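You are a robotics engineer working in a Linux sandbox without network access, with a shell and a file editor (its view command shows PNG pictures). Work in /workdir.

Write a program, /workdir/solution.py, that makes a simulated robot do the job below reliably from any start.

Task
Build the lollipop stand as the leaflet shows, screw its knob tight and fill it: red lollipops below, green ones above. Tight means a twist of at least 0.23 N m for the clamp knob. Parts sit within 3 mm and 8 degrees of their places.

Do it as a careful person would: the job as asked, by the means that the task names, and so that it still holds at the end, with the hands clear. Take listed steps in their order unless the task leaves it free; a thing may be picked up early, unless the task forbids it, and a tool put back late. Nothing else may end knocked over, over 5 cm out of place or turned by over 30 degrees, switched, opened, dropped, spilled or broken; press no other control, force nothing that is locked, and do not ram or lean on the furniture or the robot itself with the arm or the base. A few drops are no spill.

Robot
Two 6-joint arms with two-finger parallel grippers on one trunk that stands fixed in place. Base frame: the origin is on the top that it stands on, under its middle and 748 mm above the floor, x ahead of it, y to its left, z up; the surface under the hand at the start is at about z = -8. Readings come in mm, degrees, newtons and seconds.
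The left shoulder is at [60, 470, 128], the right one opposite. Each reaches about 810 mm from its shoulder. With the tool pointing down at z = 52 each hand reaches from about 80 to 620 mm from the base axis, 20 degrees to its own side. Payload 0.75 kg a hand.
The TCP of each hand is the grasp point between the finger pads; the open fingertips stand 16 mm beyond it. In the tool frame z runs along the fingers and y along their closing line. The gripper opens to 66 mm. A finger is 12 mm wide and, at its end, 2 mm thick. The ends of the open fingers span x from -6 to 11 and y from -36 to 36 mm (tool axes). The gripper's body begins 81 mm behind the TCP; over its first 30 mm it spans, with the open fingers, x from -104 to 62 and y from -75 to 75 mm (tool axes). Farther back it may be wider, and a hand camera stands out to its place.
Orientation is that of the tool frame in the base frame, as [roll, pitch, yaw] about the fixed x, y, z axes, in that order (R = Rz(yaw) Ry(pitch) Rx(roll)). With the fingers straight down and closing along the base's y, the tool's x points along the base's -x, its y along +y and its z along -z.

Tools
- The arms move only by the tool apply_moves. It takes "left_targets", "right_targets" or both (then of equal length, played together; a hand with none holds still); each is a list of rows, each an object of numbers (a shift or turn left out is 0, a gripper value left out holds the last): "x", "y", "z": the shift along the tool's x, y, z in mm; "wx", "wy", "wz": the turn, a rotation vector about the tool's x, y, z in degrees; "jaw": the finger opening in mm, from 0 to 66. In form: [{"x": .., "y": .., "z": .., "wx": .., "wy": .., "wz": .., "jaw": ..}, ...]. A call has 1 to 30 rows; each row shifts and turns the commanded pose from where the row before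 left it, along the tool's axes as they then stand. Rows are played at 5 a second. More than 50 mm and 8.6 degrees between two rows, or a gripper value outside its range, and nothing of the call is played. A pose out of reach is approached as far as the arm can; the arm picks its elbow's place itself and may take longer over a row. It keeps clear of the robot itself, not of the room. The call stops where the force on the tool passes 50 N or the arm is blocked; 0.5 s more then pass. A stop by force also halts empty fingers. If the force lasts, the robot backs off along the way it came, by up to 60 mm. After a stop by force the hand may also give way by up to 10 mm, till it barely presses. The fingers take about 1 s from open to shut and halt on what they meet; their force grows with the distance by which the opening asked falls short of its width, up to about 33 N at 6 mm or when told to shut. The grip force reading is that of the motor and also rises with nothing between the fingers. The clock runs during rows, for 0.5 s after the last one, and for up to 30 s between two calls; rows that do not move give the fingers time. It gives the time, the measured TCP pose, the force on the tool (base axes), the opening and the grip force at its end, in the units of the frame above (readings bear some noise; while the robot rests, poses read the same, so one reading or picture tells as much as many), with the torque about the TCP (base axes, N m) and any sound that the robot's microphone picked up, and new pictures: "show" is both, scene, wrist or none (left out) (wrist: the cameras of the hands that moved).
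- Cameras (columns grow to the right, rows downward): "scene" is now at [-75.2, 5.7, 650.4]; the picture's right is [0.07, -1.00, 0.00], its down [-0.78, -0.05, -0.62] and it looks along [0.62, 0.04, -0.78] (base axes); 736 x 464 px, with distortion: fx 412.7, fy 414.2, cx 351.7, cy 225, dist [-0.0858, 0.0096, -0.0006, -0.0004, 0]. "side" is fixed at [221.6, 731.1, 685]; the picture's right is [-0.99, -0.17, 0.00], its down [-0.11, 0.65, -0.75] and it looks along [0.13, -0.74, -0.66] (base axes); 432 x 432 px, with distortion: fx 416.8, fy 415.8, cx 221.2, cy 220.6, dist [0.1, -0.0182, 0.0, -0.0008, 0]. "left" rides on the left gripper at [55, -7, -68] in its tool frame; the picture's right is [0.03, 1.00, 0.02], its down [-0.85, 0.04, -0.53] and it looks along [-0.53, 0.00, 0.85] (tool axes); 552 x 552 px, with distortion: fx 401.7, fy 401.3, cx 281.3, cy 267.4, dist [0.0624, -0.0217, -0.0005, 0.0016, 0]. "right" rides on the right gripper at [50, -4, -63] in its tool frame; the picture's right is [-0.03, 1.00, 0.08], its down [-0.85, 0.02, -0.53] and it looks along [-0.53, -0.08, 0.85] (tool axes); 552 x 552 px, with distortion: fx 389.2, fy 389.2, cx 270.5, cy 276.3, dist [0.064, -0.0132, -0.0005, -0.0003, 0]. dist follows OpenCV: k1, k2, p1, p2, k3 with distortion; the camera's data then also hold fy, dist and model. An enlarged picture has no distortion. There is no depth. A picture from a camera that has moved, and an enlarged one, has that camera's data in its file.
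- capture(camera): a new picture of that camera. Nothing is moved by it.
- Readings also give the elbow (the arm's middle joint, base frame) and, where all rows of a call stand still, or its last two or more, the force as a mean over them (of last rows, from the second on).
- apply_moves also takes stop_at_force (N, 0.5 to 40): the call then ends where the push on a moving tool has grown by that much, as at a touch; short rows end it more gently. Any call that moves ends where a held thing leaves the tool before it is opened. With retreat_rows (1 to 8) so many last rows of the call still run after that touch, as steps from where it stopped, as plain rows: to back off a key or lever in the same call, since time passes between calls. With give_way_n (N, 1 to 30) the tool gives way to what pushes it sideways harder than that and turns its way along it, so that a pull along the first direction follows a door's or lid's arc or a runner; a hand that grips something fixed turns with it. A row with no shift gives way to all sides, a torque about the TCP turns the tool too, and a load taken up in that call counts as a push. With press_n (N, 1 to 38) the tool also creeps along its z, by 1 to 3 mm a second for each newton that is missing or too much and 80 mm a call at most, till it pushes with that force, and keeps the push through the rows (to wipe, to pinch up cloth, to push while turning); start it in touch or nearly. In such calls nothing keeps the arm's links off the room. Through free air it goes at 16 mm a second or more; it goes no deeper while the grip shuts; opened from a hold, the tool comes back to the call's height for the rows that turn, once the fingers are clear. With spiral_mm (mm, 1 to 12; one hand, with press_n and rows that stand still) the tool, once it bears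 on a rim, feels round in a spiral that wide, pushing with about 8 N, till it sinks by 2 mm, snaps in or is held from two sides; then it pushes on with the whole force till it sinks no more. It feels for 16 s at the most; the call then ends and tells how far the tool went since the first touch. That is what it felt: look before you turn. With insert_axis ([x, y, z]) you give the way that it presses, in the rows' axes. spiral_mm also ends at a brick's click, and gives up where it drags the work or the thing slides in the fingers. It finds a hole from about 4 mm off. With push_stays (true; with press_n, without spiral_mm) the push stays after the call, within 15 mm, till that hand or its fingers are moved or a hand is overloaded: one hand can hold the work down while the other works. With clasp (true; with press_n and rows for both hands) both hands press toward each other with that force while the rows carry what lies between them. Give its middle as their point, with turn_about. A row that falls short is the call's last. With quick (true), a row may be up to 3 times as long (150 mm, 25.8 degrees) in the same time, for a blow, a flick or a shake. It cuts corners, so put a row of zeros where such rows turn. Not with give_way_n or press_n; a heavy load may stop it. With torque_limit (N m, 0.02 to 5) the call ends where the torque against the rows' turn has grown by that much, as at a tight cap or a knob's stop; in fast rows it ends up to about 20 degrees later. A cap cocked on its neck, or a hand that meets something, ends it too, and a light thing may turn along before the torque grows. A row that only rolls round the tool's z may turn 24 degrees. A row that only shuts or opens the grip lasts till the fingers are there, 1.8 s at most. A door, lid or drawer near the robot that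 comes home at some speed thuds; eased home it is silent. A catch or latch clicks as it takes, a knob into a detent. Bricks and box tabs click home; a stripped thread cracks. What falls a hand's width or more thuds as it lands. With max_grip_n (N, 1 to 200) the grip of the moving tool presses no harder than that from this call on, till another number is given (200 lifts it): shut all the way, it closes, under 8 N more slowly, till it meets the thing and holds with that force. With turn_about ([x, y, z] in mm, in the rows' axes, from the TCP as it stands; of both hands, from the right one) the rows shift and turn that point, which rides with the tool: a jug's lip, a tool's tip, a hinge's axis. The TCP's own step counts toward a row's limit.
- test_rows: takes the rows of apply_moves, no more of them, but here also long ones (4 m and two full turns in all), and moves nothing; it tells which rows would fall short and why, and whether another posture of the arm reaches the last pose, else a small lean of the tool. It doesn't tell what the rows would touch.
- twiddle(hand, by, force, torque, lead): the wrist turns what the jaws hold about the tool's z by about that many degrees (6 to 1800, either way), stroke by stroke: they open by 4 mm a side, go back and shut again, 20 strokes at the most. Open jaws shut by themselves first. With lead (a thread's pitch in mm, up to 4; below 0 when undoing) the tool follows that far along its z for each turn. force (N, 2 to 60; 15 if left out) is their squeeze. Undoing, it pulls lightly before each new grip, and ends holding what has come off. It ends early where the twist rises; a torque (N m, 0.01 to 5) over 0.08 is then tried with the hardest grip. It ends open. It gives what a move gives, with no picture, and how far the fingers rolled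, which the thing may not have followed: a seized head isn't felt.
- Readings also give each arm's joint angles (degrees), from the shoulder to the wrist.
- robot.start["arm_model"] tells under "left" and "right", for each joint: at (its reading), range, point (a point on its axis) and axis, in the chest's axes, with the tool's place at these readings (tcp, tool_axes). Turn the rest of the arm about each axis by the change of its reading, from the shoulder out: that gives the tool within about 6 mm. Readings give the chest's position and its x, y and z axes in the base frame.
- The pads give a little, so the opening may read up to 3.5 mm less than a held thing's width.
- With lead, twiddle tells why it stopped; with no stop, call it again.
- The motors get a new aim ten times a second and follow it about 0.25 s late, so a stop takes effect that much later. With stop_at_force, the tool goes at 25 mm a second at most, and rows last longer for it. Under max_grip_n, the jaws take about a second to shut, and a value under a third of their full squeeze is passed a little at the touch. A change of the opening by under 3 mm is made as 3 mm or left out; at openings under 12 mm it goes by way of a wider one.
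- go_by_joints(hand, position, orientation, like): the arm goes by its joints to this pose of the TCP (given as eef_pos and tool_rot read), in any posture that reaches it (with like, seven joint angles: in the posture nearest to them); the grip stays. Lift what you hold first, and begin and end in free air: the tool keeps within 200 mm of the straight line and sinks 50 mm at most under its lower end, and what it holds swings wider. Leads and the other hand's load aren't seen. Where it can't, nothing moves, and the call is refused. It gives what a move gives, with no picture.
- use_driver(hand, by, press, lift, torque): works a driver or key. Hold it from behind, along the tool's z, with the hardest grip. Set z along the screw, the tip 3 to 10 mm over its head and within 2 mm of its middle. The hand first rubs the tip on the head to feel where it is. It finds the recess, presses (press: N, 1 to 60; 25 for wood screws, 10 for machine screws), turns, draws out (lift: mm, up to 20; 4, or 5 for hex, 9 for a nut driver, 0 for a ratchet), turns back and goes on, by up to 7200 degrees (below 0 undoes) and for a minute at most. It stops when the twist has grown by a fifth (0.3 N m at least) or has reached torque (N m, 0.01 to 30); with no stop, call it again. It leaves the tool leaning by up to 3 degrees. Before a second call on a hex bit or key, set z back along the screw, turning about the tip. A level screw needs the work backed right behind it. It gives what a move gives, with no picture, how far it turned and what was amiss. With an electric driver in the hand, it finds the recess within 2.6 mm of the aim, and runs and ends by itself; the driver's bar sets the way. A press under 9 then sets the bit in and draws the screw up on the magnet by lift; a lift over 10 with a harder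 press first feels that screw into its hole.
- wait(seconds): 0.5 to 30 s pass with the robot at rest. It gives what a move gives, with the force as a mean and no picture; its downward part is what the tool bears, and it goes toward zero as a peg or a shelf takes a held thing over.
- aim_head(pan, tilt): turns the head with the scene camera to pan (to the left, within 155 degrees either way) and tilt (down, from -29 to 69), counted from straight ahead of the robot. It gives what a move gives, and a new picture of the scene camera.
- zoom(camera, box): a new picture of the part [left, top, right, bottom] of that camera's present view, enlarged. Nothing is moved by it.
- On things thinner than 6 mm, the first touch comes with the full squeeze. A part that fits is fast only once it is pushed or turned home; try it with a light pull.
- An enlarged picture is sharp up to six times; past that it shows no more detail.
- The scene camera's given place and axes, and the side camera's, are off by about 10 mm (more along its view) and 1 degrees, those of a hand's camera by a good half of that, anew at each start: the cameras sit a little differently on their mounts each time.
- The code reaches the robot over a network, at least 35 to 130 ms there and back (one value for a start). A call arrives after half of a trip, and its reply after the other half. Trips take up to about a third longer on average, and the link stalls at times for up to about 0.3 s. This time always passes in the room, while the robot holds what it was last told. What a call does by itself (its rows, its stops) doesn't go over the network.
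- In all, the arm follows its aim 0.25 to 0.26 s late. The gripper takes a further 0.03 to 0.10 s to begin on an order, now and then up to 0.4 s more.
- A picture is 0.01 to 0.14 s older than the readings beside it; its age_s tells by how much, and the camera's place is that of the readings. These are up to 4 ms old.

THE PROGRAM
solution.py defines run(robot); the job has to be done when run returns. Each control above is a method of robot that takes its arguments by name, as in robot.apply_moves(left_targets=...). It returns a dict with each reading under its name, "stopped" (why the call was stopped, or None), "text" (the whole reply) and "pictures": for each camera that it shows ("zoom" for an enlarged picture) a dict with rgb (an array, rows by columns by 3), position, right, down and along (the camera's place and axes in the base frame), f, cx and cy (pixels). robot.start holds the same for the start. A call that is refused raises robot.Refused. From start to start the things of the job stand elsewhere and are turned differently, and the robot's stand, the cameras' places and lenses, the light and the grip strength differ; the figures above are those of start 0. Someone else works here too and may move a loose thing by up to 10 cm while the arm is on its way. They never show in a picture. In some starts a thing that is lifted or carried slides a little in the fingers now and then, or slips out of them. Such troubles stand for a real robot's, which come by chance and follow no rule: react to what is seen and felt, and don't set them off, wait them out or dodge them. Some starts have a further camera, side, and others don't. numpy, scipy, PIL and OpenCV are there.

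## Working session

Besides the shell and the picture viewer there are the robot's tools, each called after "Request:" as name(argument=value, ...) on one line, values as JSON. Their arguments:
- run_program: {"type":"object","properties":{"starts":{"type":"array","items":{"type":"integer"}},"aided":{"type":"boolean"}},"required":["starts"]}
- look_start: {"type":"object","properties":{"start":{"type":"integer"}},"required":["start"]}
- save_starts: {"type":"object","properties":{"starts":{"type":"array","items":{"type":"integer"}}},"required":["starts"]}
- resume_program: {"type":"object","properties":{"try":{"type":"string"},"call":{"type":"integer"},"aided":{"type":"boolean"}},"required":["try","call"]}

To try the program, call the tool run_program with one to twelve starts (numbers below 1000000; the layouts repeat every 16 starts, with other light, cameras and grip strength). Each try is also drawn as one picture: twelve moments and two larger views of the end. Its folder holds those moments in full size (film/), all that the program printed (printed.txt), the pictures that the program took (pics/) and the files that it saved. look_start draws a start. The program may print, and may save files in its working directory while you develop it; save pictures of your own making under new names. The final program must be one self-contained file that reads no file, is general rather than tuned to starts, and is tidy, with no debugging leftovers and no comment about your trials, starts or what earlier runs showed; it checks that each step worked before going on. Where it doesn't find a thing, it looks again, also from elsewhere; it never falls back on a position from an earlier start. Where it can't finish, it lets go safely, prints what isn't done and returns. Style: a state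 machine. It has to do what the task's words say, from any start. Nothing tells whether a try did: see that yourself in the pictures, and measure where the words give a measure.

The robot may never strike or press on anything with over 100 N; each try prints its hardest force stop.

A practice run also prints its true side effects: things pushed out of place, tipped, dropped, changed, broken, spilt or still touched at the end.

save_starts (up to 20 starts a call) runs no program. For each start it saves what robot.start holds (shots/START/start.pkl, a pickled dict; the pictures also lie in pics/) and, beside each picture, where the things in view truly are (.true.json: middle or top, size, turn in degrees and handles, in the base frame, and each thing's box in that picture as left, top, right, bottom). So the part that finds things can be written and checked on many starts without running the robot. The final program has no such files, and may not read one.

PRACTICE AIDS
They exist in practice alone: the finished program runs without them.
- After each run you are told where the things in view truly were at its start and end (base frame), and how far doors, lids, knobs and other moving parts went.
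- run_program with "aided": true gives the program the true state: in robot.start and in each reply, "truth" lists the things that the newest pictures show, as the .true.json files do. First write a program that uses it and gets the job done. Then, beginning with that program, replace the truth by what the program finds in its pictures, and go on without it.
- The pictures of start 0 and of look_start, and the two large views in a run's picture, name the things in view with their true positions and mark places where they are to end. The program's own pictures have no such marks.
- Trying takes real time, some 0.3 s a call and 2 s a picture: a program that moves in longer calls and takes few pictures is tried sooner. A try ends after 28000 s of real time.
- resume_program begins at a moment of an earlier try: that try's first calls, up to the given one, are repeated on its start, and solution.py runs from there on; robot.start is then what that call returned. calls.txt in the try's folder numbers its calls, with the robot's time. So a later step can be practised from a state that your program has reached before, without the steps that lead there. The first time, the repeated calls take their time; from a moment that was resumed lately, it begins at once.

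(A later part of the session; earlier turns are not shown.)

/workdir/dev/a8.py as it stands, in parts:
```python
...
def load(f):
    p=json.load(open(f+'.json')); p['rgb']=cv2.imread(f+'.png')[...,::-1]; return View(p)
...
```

View /workdir/dev/m.png

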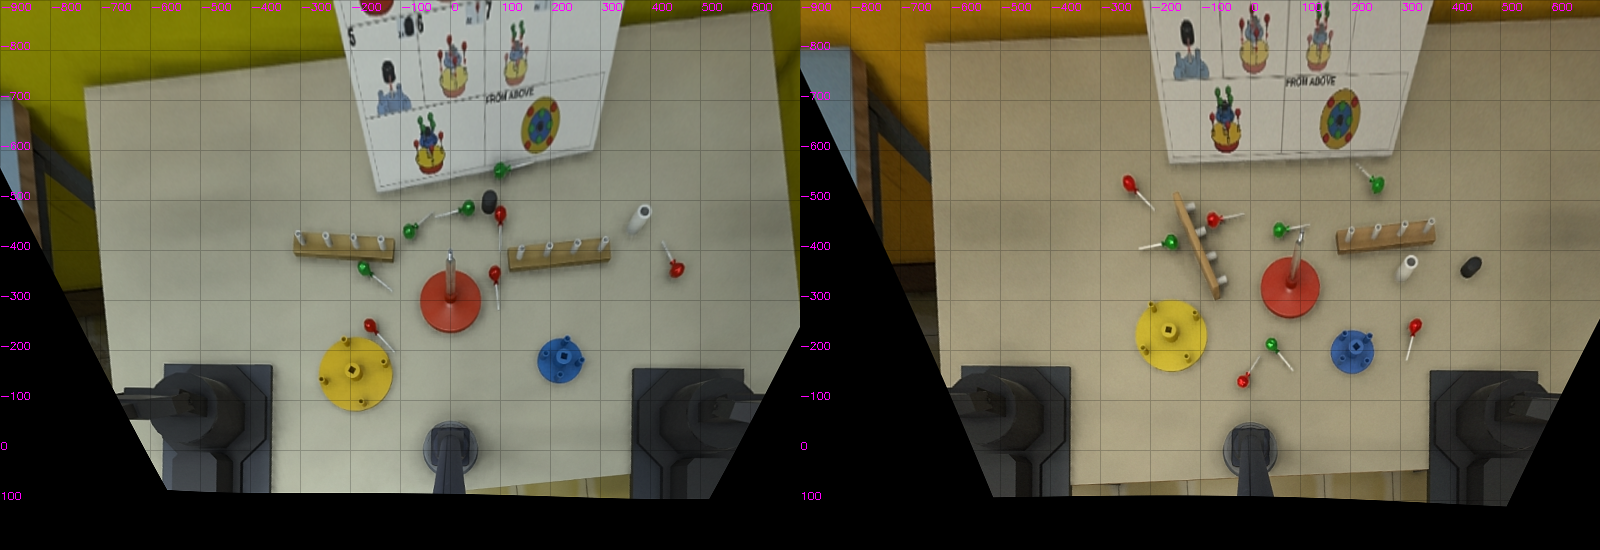

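```bash
cd /workdir && ls && ls dev && cat dev/kin.py && cat dev/cam.py
```

```text
dev
pics
runs
shots
solution.py
start0
a1.py
a10.py
a2.py
a3.py
a4.py
a5.py
a6.py
a7.py
a8.py
a9.py
cam.py
kin.py
ls_truth.py
m.png
m0.png
m1.png
m2.png
mont.py
obs14.pkl
obs3.pkl
obs6.pkl
x14.npy
x3.npy
x6.npy
import numpy as np, time, pickle
from scipy.spatial.transform import Rotation as Rot
D=np.pi/180
def rz(a): c,s=np.cos(a),np.sin(a); return np.array([[c,-s,0],[s,c,0],[0,0,1.]])
def ry(a): c,s=np.cos(a),np.sin(a); return np.array([[c,0,s],[0,1.,0],[-s,0,c]])
def rx(a): c,s=np.cos(a),np.sin(a); return np.array([[1.,0,0],[0,c,-s],[0,s,c]])
def rv(v): return Rot.from_rotvec(v).as_matrix()
SH={'left':np.array([60,470,127.9]),'right':np.array([60,-470,127.9])}
SG={'left':np.array([-1,1,1,-1,1,-1.]),'right':np.ones(6)}
UP=np.array([59.55,0,300.]); FORE=300.; HAND=199.7
LO=np.array([-175,-104,2,-175,-105,-175])*D; HI=np.array([175,70,178,175,126,175])*D
def fk(h,q):
    A=rz(q[0]); B=A@ry(q[1]); C=A@ry(q[1]+q[2]); R=C@rz(q[3])@ry(q[4])@rz(q[5])
    return SH[h]+B@UP+C[:,2]*FORE+R[:,2]*HAND,R
def wrap(a): return (a+np.pi)%(2*np.pi)-np.pi
def ik(h,p,R,flip=False):
    w=p-R[:,2]*HAND-SH[h]; q0=np.arctan2(w[1],w[0]); r=np.hypot(w[0],w[1]); d=np.linalg.norm(w); L=np.linalg.norm(UP); off=np.arctan2(UP[0],UP[2])
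    c=(d*d-L*L-FORE**2)/(2*L*FORE)
    if abs(c)>1: return None
    b=np.arccos(c); a=np.arctan2(r,w[2])-np.arctan2(FORE*np.sin(b),L+FORE*c)
    q1=a-off; q2=b+off
    M=(rz(q0)@ry(q1+q2)).T@R
    q4=np.arccos(np.clip(M[2,2],-1,1)); q3=np.arctan2(M[1,2],M[0,2]); q5=np.arctan2(M[2,1],-M[2,0])
    if flip: q3,q4,q5=wrap(q3+np.pi),-q4,wrap(q5+np.pi)
    return np.array([q0,q1,q2,q3,q4,q5])
def pose(r,h): return np.array(r[h+'_eef_pos']),Rot.from_euler('xyz',r[h+'_tool_rot'],degrees=True).as_matrix()
def joints(r,h): return np.delete(np.array(r[h+'_joint angles']),2)*SG[h]*D
class Arm:
    def __init__(s,robot,h):
        s.robot=robot; s.h=h; s.r=robot.start; s.cmd=pose(s.r,h); s.qc=joints(s.r,h)
    def path(s,qs,**k):
        rows=[]
        for q in qs:
            p,R=fk(s.h,q); d=s.cmd[1].T@(p-s.cmd[0]); w=Rot.from_matrix(s.cmd[1].T@R).as_rotvec()/D
            rows.append(dict(zip(('x','y','z','wx','wy','wz'),map(float,[*d,*w])))); s.cmd=(p,R); s.qc=q
        for i in range(0,len(rows),30):
            s.r=s.robot.apply_moves(**{s.h+'_targets':rows[i:i+30]},**k)
            if s.r['stopped']: print('STOPPED',s.r['stopped'])
        return s.r
    def go(s,q,**k):
        n=1
        while True:
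            qs=[s.qc+(q-s.qc)*t for t in np.linspace(0,1,n+1)]; P=[fk(s.h,x) for x in qs]
            if all(np.linalg.norm(a[0]-b[0])<40 and Rot.from_matrix(a[1].T@b[1]).magnitude()<8*D for a,b in zip(P,P[1:])) and np.abs(q-s.qc).max()/n<10*D: break
            n+=1
        return s.path(qs[1:],**k)
    def jaw(s,j,**k):
        s.r=s.robot.apply_moves(**{s.h+'_targets':[{'jaw':j}]},**k); return s.r
def jac(h,q):
    A=rz(q[0]); B=A@ry(q[1]); C=A@ry(q[1]+q[2]); E=C@rz(q[3]); F=E@ry(q[4]); R=F@rz(q[5])
    e=B@UP; w=e+C[:,2]*FORE; p=w+R[:,2]*HAND
    ax=[(A[:,2],0*e),(B[:,1],0*e),(C[:,1],e),(C[:,2],w),(E[:,1],w),(R[:,2],w)]
    return np.array([np.r_[np.cross(a,p-o),a] for a,o in ax]).T
def grav(h,q):
    A=rz(q[0]); B=A@ry(q[1]); C=A@ry(q[1]+q[2]); E=C@rz(q[3]); F=E@ry(q[4]); R=F@rz(q[5])
    e=B@UP; w=e+C[:,2]*FORE
    ms=[(0.79,B@[22,0,207],1),(0.32,e+C[:,2]*106,2),(0.41,e+C[:,2]*251,3),(0.115,w+F[:,2]*47,4),(0.25,w+R[:,2]*91,5),(0.42,w+R@[-34,0,94],5),(0.17,w+R[:,2]*140,5)]
    ax=[(A[:,2],0*e),(B[:,1],0*e),(C[:,1],e),(C[:,2],w),(E[:,1],w),(R[:,2],w)]
    return np.array([sum(a@np.cross(p-o,[0,0,-9.81e-3*m]) for m,p,k in ms if k>=j) for j,(a,o) in enumerate(ax)])
from kin import *
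import cv2
class View:
    def __init__(s,p):
        s.rgb=p['rgb']; s.t=np.array(p['position'],float); M=np.array([p['right'],p['down'],p['along']]).T
        u,_,v=np.linalg.svd(M); s.R=u@v; s.f=np.array([p['f'],p.get('fy',p['f'])]); s.c=np.array([p['cx'],p['cy']]); s.k=np.array(p.get('dist',np.zeros(5)),float)
    def dist(s,xy):
        x,y=xy[...,0],xy[...,1]; r=x*x+y*y; k=s.k; g=1+r*(k[0]+r*(k[1]+r*k[4]))
        return np.stack([x*g+2*k[2]*x*y+k[3]*(r+2*x*x),y*g+k[2]*(r+2*y*y)+2*k[3]*x*y],-1)
    def pix(s,d): return s.dist(d[...,:2]/d[...,2:])*s.f+s.c
    def local(s,uv):
        xd=(np.asarray(uv,float)-s.c)/s.f; x=xd.copy()
        for _ in range(12): x+=xd-s.dist(x)
        d=np.concatenate([x,np.ones(x.shape[:-1]+(1,))],-1); return d/np.linalg.norm(d,axis=-1,keepdims=True)
def score(rgb,col):
    c=cv2.GaussianBlur(rgb.astype(np.float32),(0,0),0.7)+6; R,G,B=c[...,0],c[...,1],c[...,2]
    return (R-G)/(R+G)/0.75 if col=='red' else (G-np.maximum(R,B))/(G+np.maximum(R,B))/0.45
def heads(v,col):
    m=(score(v.rgb,col)>0.5).astype(np.uint8); out=[]; rng=np.random.default_rng(0)
    for c in cv2.findContours(m,cv2.RETR_EXTERNAL,cv2.CHAIN_APPROX_NONE)[0]:
        c=c[:,0].astype(float)
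        if len(c)<22 or c.min()<1 or c[:,0].max()>m.shape[1]-2 or c[:,1].max()>m.shape[0]-2: continue
        d=v.local(c); i=rng.integers(0,len(d),(200,3)); n=np.cross(d[i[:,1]]-d[i[:,0]],d[i[:,2]]-d[i[:,0]]); n/=np.linalg.norm(n,axis=1,keepdims=True)+1e-12; n*=np.sign(n[:,2:])
        a=np.arccos(np.clip(n@d.T,-1,1)); a0=a[np.arange(200),i[:,0]]; tol=max(0.8,len(c)/80)/v.f[0]
        w=np.abs(a-a0[:,None])<tol; w=w[w.sum(1).argmax()]
        for _ in range(3):
            x=np.linalg.lstsq(d[w],np.ones(w.sum()),rcond=None)[0]; x/=np.linalg.norm(x); a=np.arccos(np.clip(d@x,-1,1)); r=a[w].mean(); w=np.abs(a-r)<1.5*tol
        if w.sum()>0.5*2*np.pi*r*v.f[0]/x[2]**1.5*0.9: out.append((x,r))
    return out
```

```bash
cd /workdir && cat dev/a3.py dev/a4.py dev/a8.py dev/mont.py dev/ls_truth.py && cat solution.py && python3 dev/ls_truth.py 0 3
```

```text
from cam import *
import json,glob
from scipy.optimize import least_squares
np.set_printoptions(precision=2,suppress=True,linewidth=200)
for st in (3,14,6):
    log=pickle.load(open(f'../runs/005_start{st}/log.pkl','rb'))
    T=json.load(open(f'../shots/{st}/pics/000_scene.true.json'))['things']
    z0=T[0]['foot_top_z'][0]; sc=T[0]['size'][0]/144
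    sv=View(log[0][3]['pictures']['scene']); L=[];obs=[]
    for col in('red','green'):
        for x,r in heads(sv,col):
            d=sv.R@x; k=(z0+11.5*sc-sv.t[2])/d[2]; P=sv.t+k*d
            if 8<r*k<15 and min(np.linalg.norm(P-t['centre']) for t in T if t['name']==col+' lollipop')<50: obs.append(('scene',-1,len(L),x,r)); L.append((col,P))
    poses=[]
    for t,h,qc,r in log:
        if t!='pose': continue
        v=View(r['pictures'][h]); p,R=pose(r,h)
        poses.append(dict(h=h,qc=qc,q=joints(r,h),p=p,R=R,t=v.t,Rc=v.R,F=r[h+'_force'],M=r[h+'_ft_torque']))
        for col in('red','green'):
            for x,a in heads(v,col):
                e=sorted((np.arccos((v.R@x)@(P-v.t)/np.linalg.norm(P-v.t)),i) for i,(c,P) in enumerate(L) if c==col and 0.8<a*np.linalg.norm(P-v.t)/(11.5*sc)<1.15)
                if e and e[0][0]<8*D and (len(e)<2 or e[1][0]>e[0][0]+3*D): obs.append((h,len(poses)-1,e[0][1],x,a))
    print(st,len(L),len(obs))
    pickle.dump((L,obs,poses,sv.t,sv.R,z0,sc,T),open(f'obs{st}.pkl','wb'))
from cam import *
from scipy.optimize import least_squares
import sys
np.set_printoptions(precision=2,suppress=True,linewidth=200)
def grav(h,q):
    A=rz(q[0]); B=A@ry(q[1]); C=A@ry(q[1]+q[2]); E=C@rz(q[3]); F=E@ry(q[4]); R=F@rz(q[5])
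    e=B@UP; w=e+C[:,2]*FORE
    ms=[(0.79,B@[22,0,207],1),(0.32,e+C[:,2]*106,2),(0.41,e+C[:,2]*251,3),(0.115,w+F[:,2]*47,4),(0.25,w+R[:,2]*91,5),(0.42,w+R@[-34,0,94],5),(0.17,w+R[:,2]*140,5)]
    ax=[(A[:,2],0*e),(B[:,1],0*e),(C[:,1],e),(C[:,2],w),(E[:,1],w),(R[:,2],w)]
    return np.array([sum(a@np.cross(p-o,[0,0,-9.81e-3*m]) for m,p,k in ms if k>=j) for j,(a,o) in enumerate(ax)])
for st in (3,14,6):
    L,obs,poses,ts,Rs,z0,sc,T=pickle.load(open(f'obs{st}.pkl','rb'))
    for P in poses:
        P['q']=ik(P['h'],P['p'],P['R']); P['g']=grav(P['h'],P['q']); P['ct']=P['R'].T@(P['t']-P['p']); P['cR']=P['R'].T@P['Rc']
        P['e']=(P['qc']-P['q'])/D
    for h in SH:
        print(h,'mount std',np.std([P['ct'] for P in poses if P['h']==h],0),np.std([Rot.from_matrix(P['cR']).as_rotvec()/D for P in poses if P['h']==h],0))
    for name,(sg,sb,se) in dict(off=(1e-3,1e-3,1e-3),sag=(3,1e-3,1e-3),back=(3,1,1e-3),dirn=(3,1,1)).items():
        n=len(L); sig=np.r_[[10]*3,[1]*3,np.tile(np.r_[[3]*6,[5]*3,[.6]*3,[sg]*6,[sb]*6,[se]*6],2),np.tile([30,30,0.5],n)]
        def res(x,raw=False):
            out=[]; C=[]
            for P in poses:
                a=x[6:36] if P['h']=='left' else x[36:66]
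                p,R=fk(P['h'],P['q']+D*(a[:6]+a[12:18]*P['g']+a[18:24]*np.tanh(P['g']/0.05)+a[24:30]*P['e']))
                C.append((p+R@(P['ct']+a[6:9]),R@rv(a[9:12]*D)@P['cR']))
            C.append((ts+x[:3],rv(x[3:6]*D)@Rs))
            for h,i,l,d,ang in obs:
                t,R=C[i]; v=R.T@(L[l][1]+x[66+3*l:69+3*l]-t); out.append((v-d*(v@d)))
            out=np.array(out)
            if raw: return out
            out=out/0.5; k=np.linalg.norm(out,axis=1,keepdims=True)+1e-9
            return np.r_[(out*np.sqrt(4*np.log1p(k*k/4))/k).ravel() if rob else out.ravel()/5,x/sig]
        rob=False; x=least_squares(res,np.zeros(len(sig)),x_scale=sig,max_nfev=6).x
        rob=True; x=least_squares(res,x,x_scale=sig,max_nfev=20).x
        e=np.linalg.norm(res(x,True),axis=1)
        print(st,name,'res',np.percentile(e,[50,75,90,100]),'scene',x[:6])
        if name!='off':
          for a in(x[6:36],x[36:66]): print('    off',a[:6],'cam',a[6:12],'sag',a[13:18],'back',a[19:24],a[24:30] if name=='dirn' else '')
from cam import *
from mont import mont
import json
def load(f):
    p=json.load(open(f+'.json')); p['rgb']=cv2.imread(f+'.png')[...,::-1]; return View(p)
def grid(v,O,ex,ey,zr,wr,sc,step):
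    Z,W=np.meshgrid(np.arange(*zr,1/sc),np.arange(*wr,1/sc)); P=O+Z[...,None]*ex+W[...,None]*ey
    uv=v.pix((P-v.t)@v.R).astype(np.float32); im=cv2.remap(np.ascontiguousarray(v.rgb[...,::-1]),uv[...,0],uv[...,1],cv2.INTER_CUBIC); o=im.copy()
    for z in range(zr[0],zr[1],step): u=int((z-zr[0])*sc); cv2.line(o,(u,0),(u,2000),(0,0,0)); [cv2.putText(i,str(z),(u+1,10),0,.35,(255,0,255)) for i in(im,o)]
    for z in range(wr[0],wr[1],step): u=int((z-wr[0])*sc); cv2.line(o,(0,u),(2000,u),(0,0,0)); [cv2.putText(i,str(z),(0,u-1),0,.35,(255,0,255)) for i in(im,o)]
    return cv2.addWeighted(o,.2,im,.8,0)
if __name__=='__main__':
    st=14; x=np.load(f'x{st}.npy'); log=pickle.load(open(f'../runs/005_start{st}/log.pkl','rb')); V=[]
    for t,h,qc,r in log:
        if t!='pose': continue
        a=x[6:36] if h=='left' else x[36:66]; v=View(r['pictures'][h]); p,R=pose(r,h); ct=R.T@(v.t-p); cR=R.T@v.R
        p,R=fk(h,ik(h,p,R)+D*a[:6]); v.t=p+R@(ct+a[6:9]); v.R=R@rv(a[9:12]*D)@cR; V.append(v)
    ims=[]
    for O,H,W in (((297,3,-8),150,65),):
        O=np.array(O,float); c=[]
        for v in V:
            d=O+[0,0,H/2]-v.t; P=(np.array([O,O+[0,0,H]])-v.t)@v.R; uv=v.pix(P)
            if P[:,2].min()>0 and uv.min()>5 and uv.max()<547 and abs(uv[:,0]-300).max()<170: c.append((np.hypot(*d[:2])/(d@d),v))
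        c.sort(key=lambda a:-a[0])
        for _,v in c[:3]:
            d=O-v.t; e=np.cross(d,[0,0,1]); e/=np.linalg.norm(e); print(np.degrees(np.arctan2(d[2]+H,np.hypot(*d[:2]))))
            ims.append(grid(v,O,e,np.array([0,0,-1.]),(-40,40),(-160,0),5,10))
    mont(ims,3,800)
import cv2,numpy as np,sys
def mont(ims,cols=3,h=460,out='/workdir/dev/m.png',labels=None):
    ims=[cv2.imread(x) if isinstance(x,str) else x for x in ims]
    ims=[cv2.resize(i,(int(i.shape[1]*h/i.shape[0]),h),interpolation=cv2.INTER_AREA) for i in ims]
    if labels:
        for i,l in zip(ims,labels):
            cv2.putText(i,str(l),(3,14),0,0.45,(0,0,0),3);cv2.putText(i,str(l),(3,14),0,0.45,(255,255,255),1)
    rows=[np.hstack(ims[i:i+cols]) for i in range(0,len(ims),cols)]
    W=max(r.shape[1] for r in rows)
    cv2.imwrite(out,np.vstack([np.pad(r,((0,0),(0,W-r.shape[1]),(0,0))) for r in rows]))
if __name__=='__main__':
    mont(sys.argv[3:],int(sys.argv[1]),int(sys.argv[2]),'/workdir/dev/m.png',[a.split('/')[-1] for a in sys.argv[3:]])
import json,glob,sys
for s in (map(int,sys.argv[1:]) if len(sys.argv)>1 else range(16)):
    things={}
    for f in glob.glob(f'shots/{s}/pics/*.true.json'):
        for t in json.load(open(f))['things']:
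            things[(t['name'],tuple(t['centre']))]=t
    print('start',s)
    for k in sorted(things):
        t=things[k]; print('   ',t['name'],t['centre'],t['size'],'yaw',t['yaw'],'tilt',t['tilt'],t['foot_top_z'], {a:b for a,b in t.items() if a not in('name','centre','size','yaw','tilt','foot_top_z','box')} or '')
import numpy as np, time, pickle
from scipy.spatial.transform import Rotation as Rot
D=np.pi/180
def rz(a): c,s=np.cos(a),np.sin(a); return np.array([[c,-s,0],[s,c,0],[0,0,1.]])
def ry(a): c,s=np.cos(a),np.sin(a); return np.array([[c,0,s],[0,1.,0],[-s,0,c]])
def rx(a): c,s=np.cos(a),np.sin(a); return np.array([[1.,0,0],[0,c,-s],[0,s,c]])
def rv(v): return Rot.from_rotvec(v).as_matrix()
SH={'left':np.array([60,470,127.9]),'right':np.array([60,-470,127.9])}
SG={'left':np.array([-1,1,1,-1,1,-1.]),'right':np.ones(6)}
UP=np.array([59.55,0,300.]); FORE=300.; HAND=199.7
LO=np.array([-175,-104,2,-175,-105,-175])*D; HI=np.array([175,70,178,175,126,175])*D
def fk(h,q):
    A=rz(q[0]); B=A@ry(q[1]); C=A@ry(q[1]+q[2]); R=C@rz(q[3])@ry(q[4])@rz(q[5])
    return SH[h]+B@UP+C[:,2]*FORE+R[:,2]*HAND,R
def wrap(a): return (a+np.pi)%(2*np.pi)-np.pi
def ik(h,p,R,flip=False):
    w=p-R[:,2]*HAND-SH[h]; q0=np.arctan2(w[1],w[0]); r=np.hypot(w[0],w[1]); d=np.linalg.norm(w); L=np.linalg.norm(UP); off=np.arctan2(UP[0],UP[2])
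    c=(d*d-L*L-FORE**2)/(2*L*FORE)
    if abs(c)>1: return None
    b=np.arccos(c); a=np.arctan2(r,w[2])-np.arctan2(FORE*np.sin(b),L+FORE*c)
    q1=a-off; q2=b+off
    M=(rz(q0)@ry(q1+q2)).T@R
    q4=np.arccos(np.clip(M[2,2],-1,1)); q3=np.arctan2(M[1,2],M[0,2]); q5=np.arctan2(M[2,1],-M[2,0])
    if flip: q3,q4,q5=wrap(q3+np.pi),-q4,wrap(q5+np.pi)
    return np.array([q0,q1,q2,q3,q4,q5])
def pose(r,h): return np.array(r[h+'_eef_pos']),Rot.from_euler('xyz',r[h+'_tool_rot'],degrees=True).as_matrix()
def joints(r,h): return np.delete(np.array(r[h+'_joint angles']),2)*SG[h]*D
class Arm:
    def __init__(s,robot,h):
        s.robot=robot; s.h=h; s.r=robot.start; s.cmd=pose(s.r,h); s.qc=joints(s.r,h)
    def path(s,qs,**k):
        rows=[]
        for q in qs:
            p,R=fk(s.h,q); d=s.cmd[1].T@(p-s.cmd[0]); w=Rot.from_matrix(s.cmd[1].T@R).as_rotvec()/D
            rows.append(dict(zip(('x','y','z','wx','wy','wz'),map(float,[*d,*w])))); s.cmd=(p,R); s.qc=q
        for i in range(0,len(rows),30):
            s.r=s.robot.apply_moves(**{s.h+'_targets':rows[i:i+30]},**k)
            if s.r['stopped']: print('STOPPED',s.r['stopped'])
        return s.r
    def go(s,q,**k):
        n=1
        while True:
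            qs=[s.qc+(q-s.qc)*t for t in np.linspace(0,1,n+1)]; P=[fk(s.h,x) for x in qs]
            if all(np.linalg.norm(a[0]-b[0])<40 and Rot.from_matrix(a[1].T@b[1]).magnitude()<8*D for a,b in zip(P,P[1:])) and np.abs(q-s.qc).max()/n<10*D: break
            n+=1
        return s.path(qs[1:],**k)
    def jaw(s,j,**k):
        s.r=s.robot.apply_moves(**{s.h+'_targets':[{'jaw':j}]},**k); return s.r
def jac(h,q):
    A=rz(q[0]); B=A@ry(q[1]); C=A@ry(q[1]+q[2]); E=C@rz(q[3]); F=E@ry(q[4]); R=F@rz(q[5])
    e=B@UP; w=e+C[:,2]*FORE; p=w+R[:,2]*HAND
    ax=[(A[:,2],0*e),(B[:,1],0*e),(C[:,1],e),(C[:,2],w),(E[:,1],w),(R[:,2],w)]
    return np.array([np.r_[np.cross(a,p-o),a] for a,o in ax]).T
def grav(h,q):
    A=rz(q[0]); B=A@ry(q[1]); C=A@ry(q[1]+q[2]); E=C@rz(q[3]); F=E@ry(q[4]); R=F@rz(q[5])
    e=B@UP; w=e+C[:,2]*FORE
    ms=[(0.79,B@[22,0,207],1),(0.32,e+C[:,2]*106,2),(0.41,e+C[:,2]*251,3),(0.115,w+F[:,2]*47,4),(0.25,w+R[:,2]*91,5),(0.42,w+R@[-34,0,94],5),(0.17,w+R[:,2]*140,5)]
    ax=[(A[:,2],0*e),(B[:,1],0*e),(C[:,1],e),(C[:,2],w),(E[:,1],w),(R[:,2],w)]
    return np.array([sum(a@np.cross(p-o,[0,0,-9.81e-3*m]) for m,p,k in ms if k>=j) for j,(a,o) in enumerate(ax)])
class View:
    def __init__(s,p):
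        s.rgb=p['rgb']; s.t=np.array(p['position'],float); M=np.array([p['right'],p['down'],p['along']]).T
        u,_,v=np.linalg.svd(M); s.R=u@v; s.f=np.array([p['f'],p.get('fy',p['f'])]); s.c=np.array([p['cx'],p['cy']]); s.k=np.array(p.get('dist',np.zeros(5)),float)
    def dist(s,xy):
        x,y=xy[...,0],xy[...,1]; r=x*x+y*y; k=s.k; g=1+r*(k[0]+r*(k[1]+r*k[4]))
        return np.stack([x*g+2*k[2]*x*y+k[3]*(r+2*x*x),y*g+k[2]*(r+2*y*y)+2*k[3]*x*y],-1)
    def pix(s,d): return s.dist(d[...,:2]/d[...,2:])*s.f+s.c
    def local(s,uv):
        xd=(np.asarray(uv,float)-s.c)/s.f; x=xd.copy()
        for _ in range(12): x+=xd-s.dist(x)
        d=np.concatenate([x,np.ones(x.shape[:-1]+(1,))],-1); return d/np.linalg.norm(d,axis=-1,keepdims=True)
def run(robot):
    log=[]
    r=robot.aim_head(pan=0,tilt=60); sv=View(r['pictures']['scene'])
    A={h:Arm(robot,h) for h in SH}
    park=np.array([0,-25,90,0,100,0])*D
    for h in A:
        q=A[h].qc.copy(); q[1:5]=park[1:5]; A[h].go(q); A[h].go(park)
    def zoom(P,w):
        u,v=sv.pix(sv.R.T@(P-sv.t)); w=w*sv.f[0]/np.linalg.norm(P-sv.t)
        return robot.zoom(camera='scene',box=[int(max(u-w,0)),int(max(v-w,0)),int(min(u+w,736)),int(min(v+w,464))])
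    for h,a in A.items():
        s=1 if h=='left' else -1
        a.go(ik(h,np.array([250,s*330,200.]),ry(np.pi+0.3)))
        for j in (66,50,35,20,0):
            r=a.jaw(j,show='wrist'); log.append(('jaw',h,j,r,robot.zoom(camera=h,box=[100,60,450,410])))
        if h=='right':
            a.jaw(30)
            C=np.array([230,-130,300.]); v=(C-sv.t)/np.linalg.norm(C-sv.t)
            z=np.array([0.3,1,0.]); z-=v*(z@v); z/=np.linalg.norm(z)
            for roll in (-180,-135,-90,-45,0,45,90,135):
                R=np.array([v,np.cross(z,v),z]).T@rz(roll*D); p=C+z*80; q=ik(h,p,R)
                print(roll,q/D)
                if (q<LO+3*D).any() or (q>HI-3*D).any(): continue
                r=a.go(q); log.append(('hand',h,roll,r,zoom(C,140),zoom(p-z*25,50)))
        a.go(park)
    pickle.dump(log,open('log.pkl','wb'))
start 0
    clamp knob [464.0, -139.0, 5.0] [30.0, 30.0, 26.0] yaw -52.0 tilt 0 [-8.0, 18.0] 
    green lollipop [237.0, -229.0, 0.0] [24.0, 23.0, 79.0] yaw 176.0 tilt 81 [-21.0, 21.0] 
    green lollipop [314.0, 204.0, 0.0] [24.0, 23.0, 79.0] yaw 10.0 tilt 81 [-22.0, 22.0] 
    green lollipop [468.0, 191.0, 6.0] [24.0, 23.0, 79.0] yaw -94.0 tilt 94 [-12.0, 23.0] 
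    green lollipop [501.0, 290.0, 0.0] [24.0, 23.0, 79.0] yaw -17.0 tilt 81 [-22.0, 22.0] 
    large tier [223.0, 253.0, 5.0] [144.0, 144.0, 26.0] yaw -149.0 tilt 0 [-8.0, 18.0] 
    leaflet [645.0, 149.0, 122.0] [412.0, 189.0, 260.0] yaw -99.0 tilt 0 [-8.0, 252.0] 
    lollipop holder [398.0, -161.0, 12.0] [194.0, 41.0, 34.0] yaw -91.0 tilt 90 [-8.0, 33.0] 
    lollipop holder [432.0, 242.0, 9.0] [194.0, 41.0, 34.0] yaw -91.0 tilt 0 [-8.0, 26.0] 
    lollipop stand foot [288.0, 43.0, 63.0] [118.0, 118.0, 142.0] yaw -122.0 tilt 0 [-8.0, 134.0] 
    red lollipop [392.0, 95.0, 0.0] [24.0, 23.0, 79.0] yaw -98.0 tilt 81 [-22.0, 22.0] 
    red lollipop [402.0, -288.0, 0.0] [24.0, 23.0, 79.0] yaw 124.0 tilt 81 [-22.0, 22.0] 
    red lollipop [437.0, 104.0, 4.0] [24.0, 23.0, 79.0] yaw -102.0 tilt 90 [-13.0, 20.0] 
    red lollipop [507.0, -106.0, 0.0] [24.0, 23.0, 79.0] yaw 104.0 tilt 81 [-22.0, 22.0] 
    small tier [241.0, -82.0, 5.0] [87.0, 87.0, 26.0] yaw 125.0 tilt 0 [-8.0, 18.0] 
    spacer sleeve [293.0, -345.0, 12.0] [26.0, 25.0, 39.0] yaw 152.0 tilt 0 [-8.0, 31.0] 
start 3
    clamp knob [397.0, -91.0, 8.0] [30.0, 30.0, 26.0] yaw -134.0 tilt 0 [-6.0, 21.0] 
    green lollipop [112.0, 61.0, 2.0] [25.0, 23.0, 81.0] yaw 149.0 tilt 81 [-19.0, 24.0] 
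    green lollipop [319.0, -315.0, 2.0] [25.0, 23.0, 81.0] yaw -17.0 tilt 81 [-20.0, 25.0] 
    green lollipop [338.0, 161.0, 2.0] [25.0, 23.0, 81.0] yaw 38.0 tilt 81 [-16.0, 20.0] 
    green lollipop [367.0, -308.0, 2.0] [25.0, 23.0, 81.0] yaw -123.0 tilt 81 [-15.0, 20.0] 
    large tier [135.0, 247.0, 8.0] [148.0, 148.0, 26.0] yaw -16.0 tilt 0 [-6.0, 21.0] 
    leaflet [594.0, 57.0, 120.0] [398.0, 182.0, 251.0] yaw -86.0 tilt 0 [-6.0, 245.0] 
    lollipop holder [335.0, -171.0, 12.0] [199.0, 42.0, 35.0] yaw -86.0 tilt 0 [-6.0, 29.0] 
    lollipop holder [361.0, 257.0, 12.0] [199.0, 42.0, 35.0] yaw -69.0 tilt 0 [-6.0, 29.0] 
    lollipop stand foot [237.0, 30.0, 67.0] [121.0, 121.0, 146.0] yaw -42.0 tilt 0 [-6.0, 140.0] 
    red lollipop [201.0, -387.0, 2.0] [25.0, 23.0, 81.0] yaw -12.0 tilt 81 [-20.0, 25.0] 
    red lollipop [331.0, 9.0, 2.0] [25.0, 23.0, 81.0] yaw -91.0 tilt 81 [-19.0, 24.0] 
    red lollipop [409.0, 348.0, 2.0] [25.0, 23.0, 81.0] yaw -150.0 tilt 81 [-20.0, 25.0] 
    red lollipop [424.0, 102.0, 2.0] [25.0, 23.0, 81.0] yaw 109.0 tilt 81 [-19.0, 24.0] 
    small tier [233.0, -121.0, 8.0] [89.0, 89.0, 26.0] yaw -7.0 tilt 0 [-6.0, 21.0] 
    spacer sleeve [93.0, -101.0, 14.0] [26.0, 25.0, 40.0] yaw 22.0 tilt 0 [-6.0, 34.0] 
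```

View /workdir/start0/pics/000_scene.png

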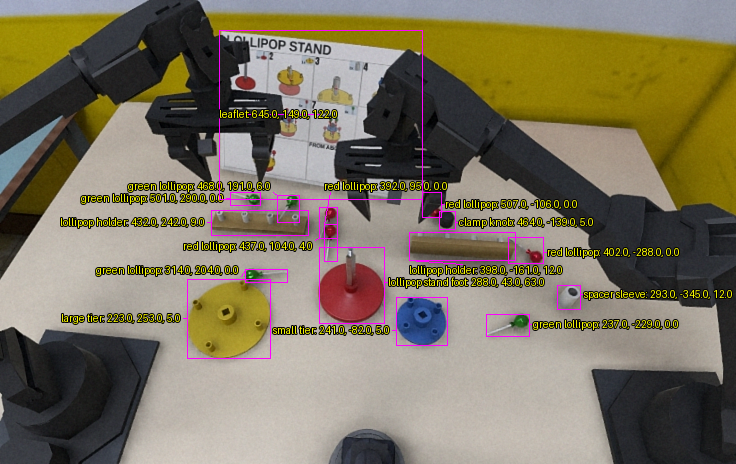

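```bash
cd /workdir && python3 -c "
import json
d=json.load(open('shots/3/pics/000_scene.true.json'))
print({k:v for k,v in d.items() if k!='things'}); print(d['things'][:3])
"; ls runs runs/008_start3; cat runs/008_start3/calls.txt | head -12; python3 dev/mont.py 3 400 shots/{1,2,4,5,7,8}/pics/000_scene.png
```

```text
{'time_s': 0.0}
[{'name': 'large tier', 'centre': [135.0, 247.0, 8.0], 'size': [148.0, 148.0, 26.0], 'yaw': -16.0, 'tilt': 0, 'foot_top_z': [-6.0, 21.0], 'box': [204, 247, 288, 327]}, {'name': 'small tier', 'centre': [233.0, -121.0, 8.0], 'size': [89.0, 89.0, 26.0], 'yaw': -7.0, 'tilt': 0, 'foot_top_z': [-6.0, 21.0], 'box': [426, 214, 475, 261]}, {'name': 'spacer sleeve', 'centre': [93.0, -101.0, 14.0], 'size': [26.0, 25.0, 40.0], 'yaw': 22.0, 'tilt': 0, 'foot_top_z': [-6.0, 34.0], 'box': [435, 297, 455, 321]}]
runs:
002_start1
003_start1
004_start1
005_start14
005_start3
005_start6
006_start1
007_start1
007_start4
008_start14
008_start3
008_start6

runs/008_start3:
calls.txt
film
film.png
log.pkl
pics
printed.txt
solution.py
1 1.1 s aim_head
2 2.6 s apply_moves
3 4.5 s apply_moves
4 6.3 s apply_moves
5 8.4 s apply_moves
6 10.2 s apply_moves
7 11.1 s apply_moves
8 11.2 s zoom
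9 12.3 s apply_moves
10 12.4 s zoom
11 13.5 s apply_moves
12 13.7 s zoom
```

View /workdir/dev/m.png

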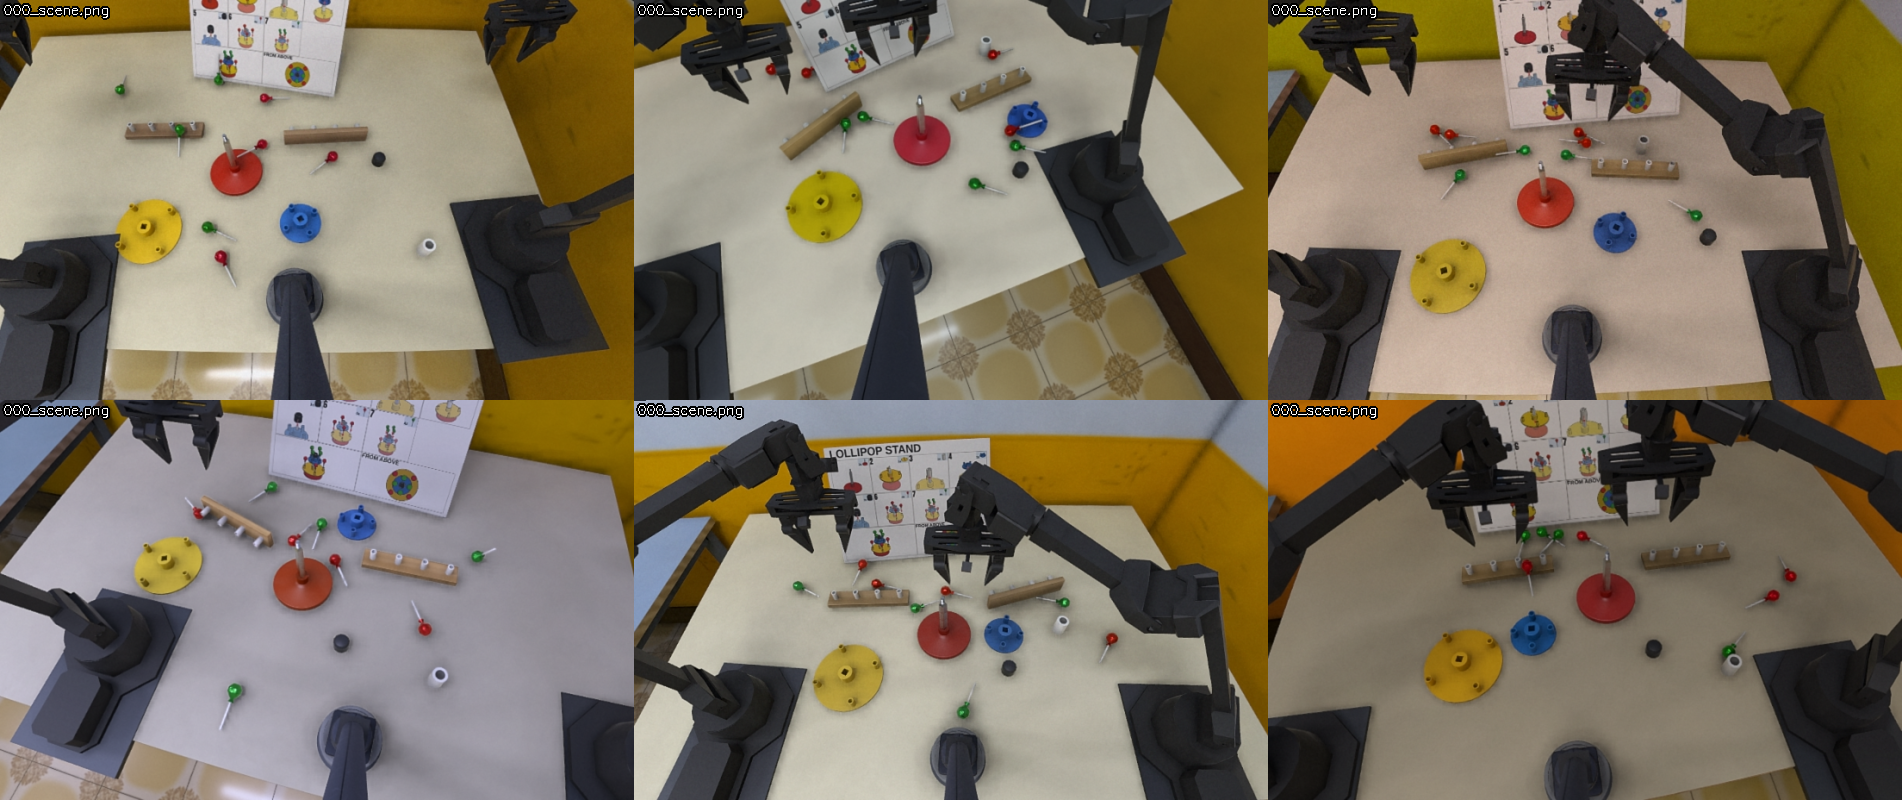

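```bash
cd /workdir && df -h . | tail -1; ls runs/003_start1/pics/*.png | wc -l; ls runs/002_start1/pics/*.png runs/004_start1/pics/*.png | xargs -n1 basename | tr '\n' ' '; python3 - <<'E'
import json,glob,numpy as np,pickle,cv2
for s in [0,1,2,3,4,5,6,7,8,9,26,11,12,13,14,15]:
    T={}
    for f in glob.glob(f'shots/{s}/pics/*.true.json'):
        for t in json.load(open(f))['things']: T[t['name']]=t
    o=[]
    for n in('lollipop stand foot','large tier','spacer sleeve','small tier','clamp knob'):
        if n in T:
            c=T[n]['centre']; o.append('%s %d,%d L%d R%d'%(n[:5],c[0],c[1],np.hypot(c[0]-60,c[1]-470),np.hypot(c[0]-60,c[1]+470)))
    print(s,T['lollipop stand foot']['foot_top_z'][1],' | '.join(o))
log=pickle.load(open('runs/008_start3/log.pkl','rb'))
r=log[0][3]; print(r['text']); print({k:v for k,v in r.items() if k not in('text','pictures')})
print({k:v for k,v in r['pictures']['left'].items() if k!='rgb'}); print({k:v for k,v in log[0][4]['pictures']['zoom'].items() if k!='rgb'})
print(np.abs(cv2.imread('runs/008_start3/pics/007_left.png')[...,::-1].astype(int)-r['pictures']['left']['rgb']).max())
E
python3 dev/mont.py 4 300 $(ls runs/002_start1/pics/*zoom.png | head -12)
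```

```text
/dev/vda        252G  2.0G   80G   3% /
11
000_left.png 000_right.png 000_scene.png 000_side.png 000_left.png 000_right.png 000_scene.png 000_side.png 001_scene.png 043_right.png 044_right.png 045_right.png 046_right.png 048_scene.png 049_zoom.png 050_zoom.png 051_scene.png 052_zoom.png 053_zoom.png 0 134.0 lolli 288,43 L484 R561 | large 223,253 L271 R741 | space 293,-345 L847 R264 | small 241,-82 L580 R428 | clamp 464,-139 L730 R522Traceback (most recent call last):
  File "<stdin>", line 10, in <module>
KeyError: 'lollipop stand foot'
ls: cannot access 'runs/002_start1/pics/*zoom.png': No such file or directory
Traceback (most recent call last):
  File "/workdir/dev/mont.py", line 12, in <module>
    mont(sys.argv[3:],int(sys.argv[1]),int(sys.argv[2]),'/workdir/dev/m.png',[a.split('/')[-1] for a in sys.argv[3:]])
    ~~~~^^^^^^^^^^^^^^^^^^^^^^^^^^^^^^^^^^^^^^^^^^^^^^^^^^^^^^^^^^^^^^^^^^^^^^^^^^^^^^^^^^^^^^^^^^^^^^^^^^^^^^^^^^^^^^
  File "/workdir/dev/mont.py", line 9, in mont
    W=max(r.shape[1] for r in rows)
ValueError: max() iterable argument is empty
```

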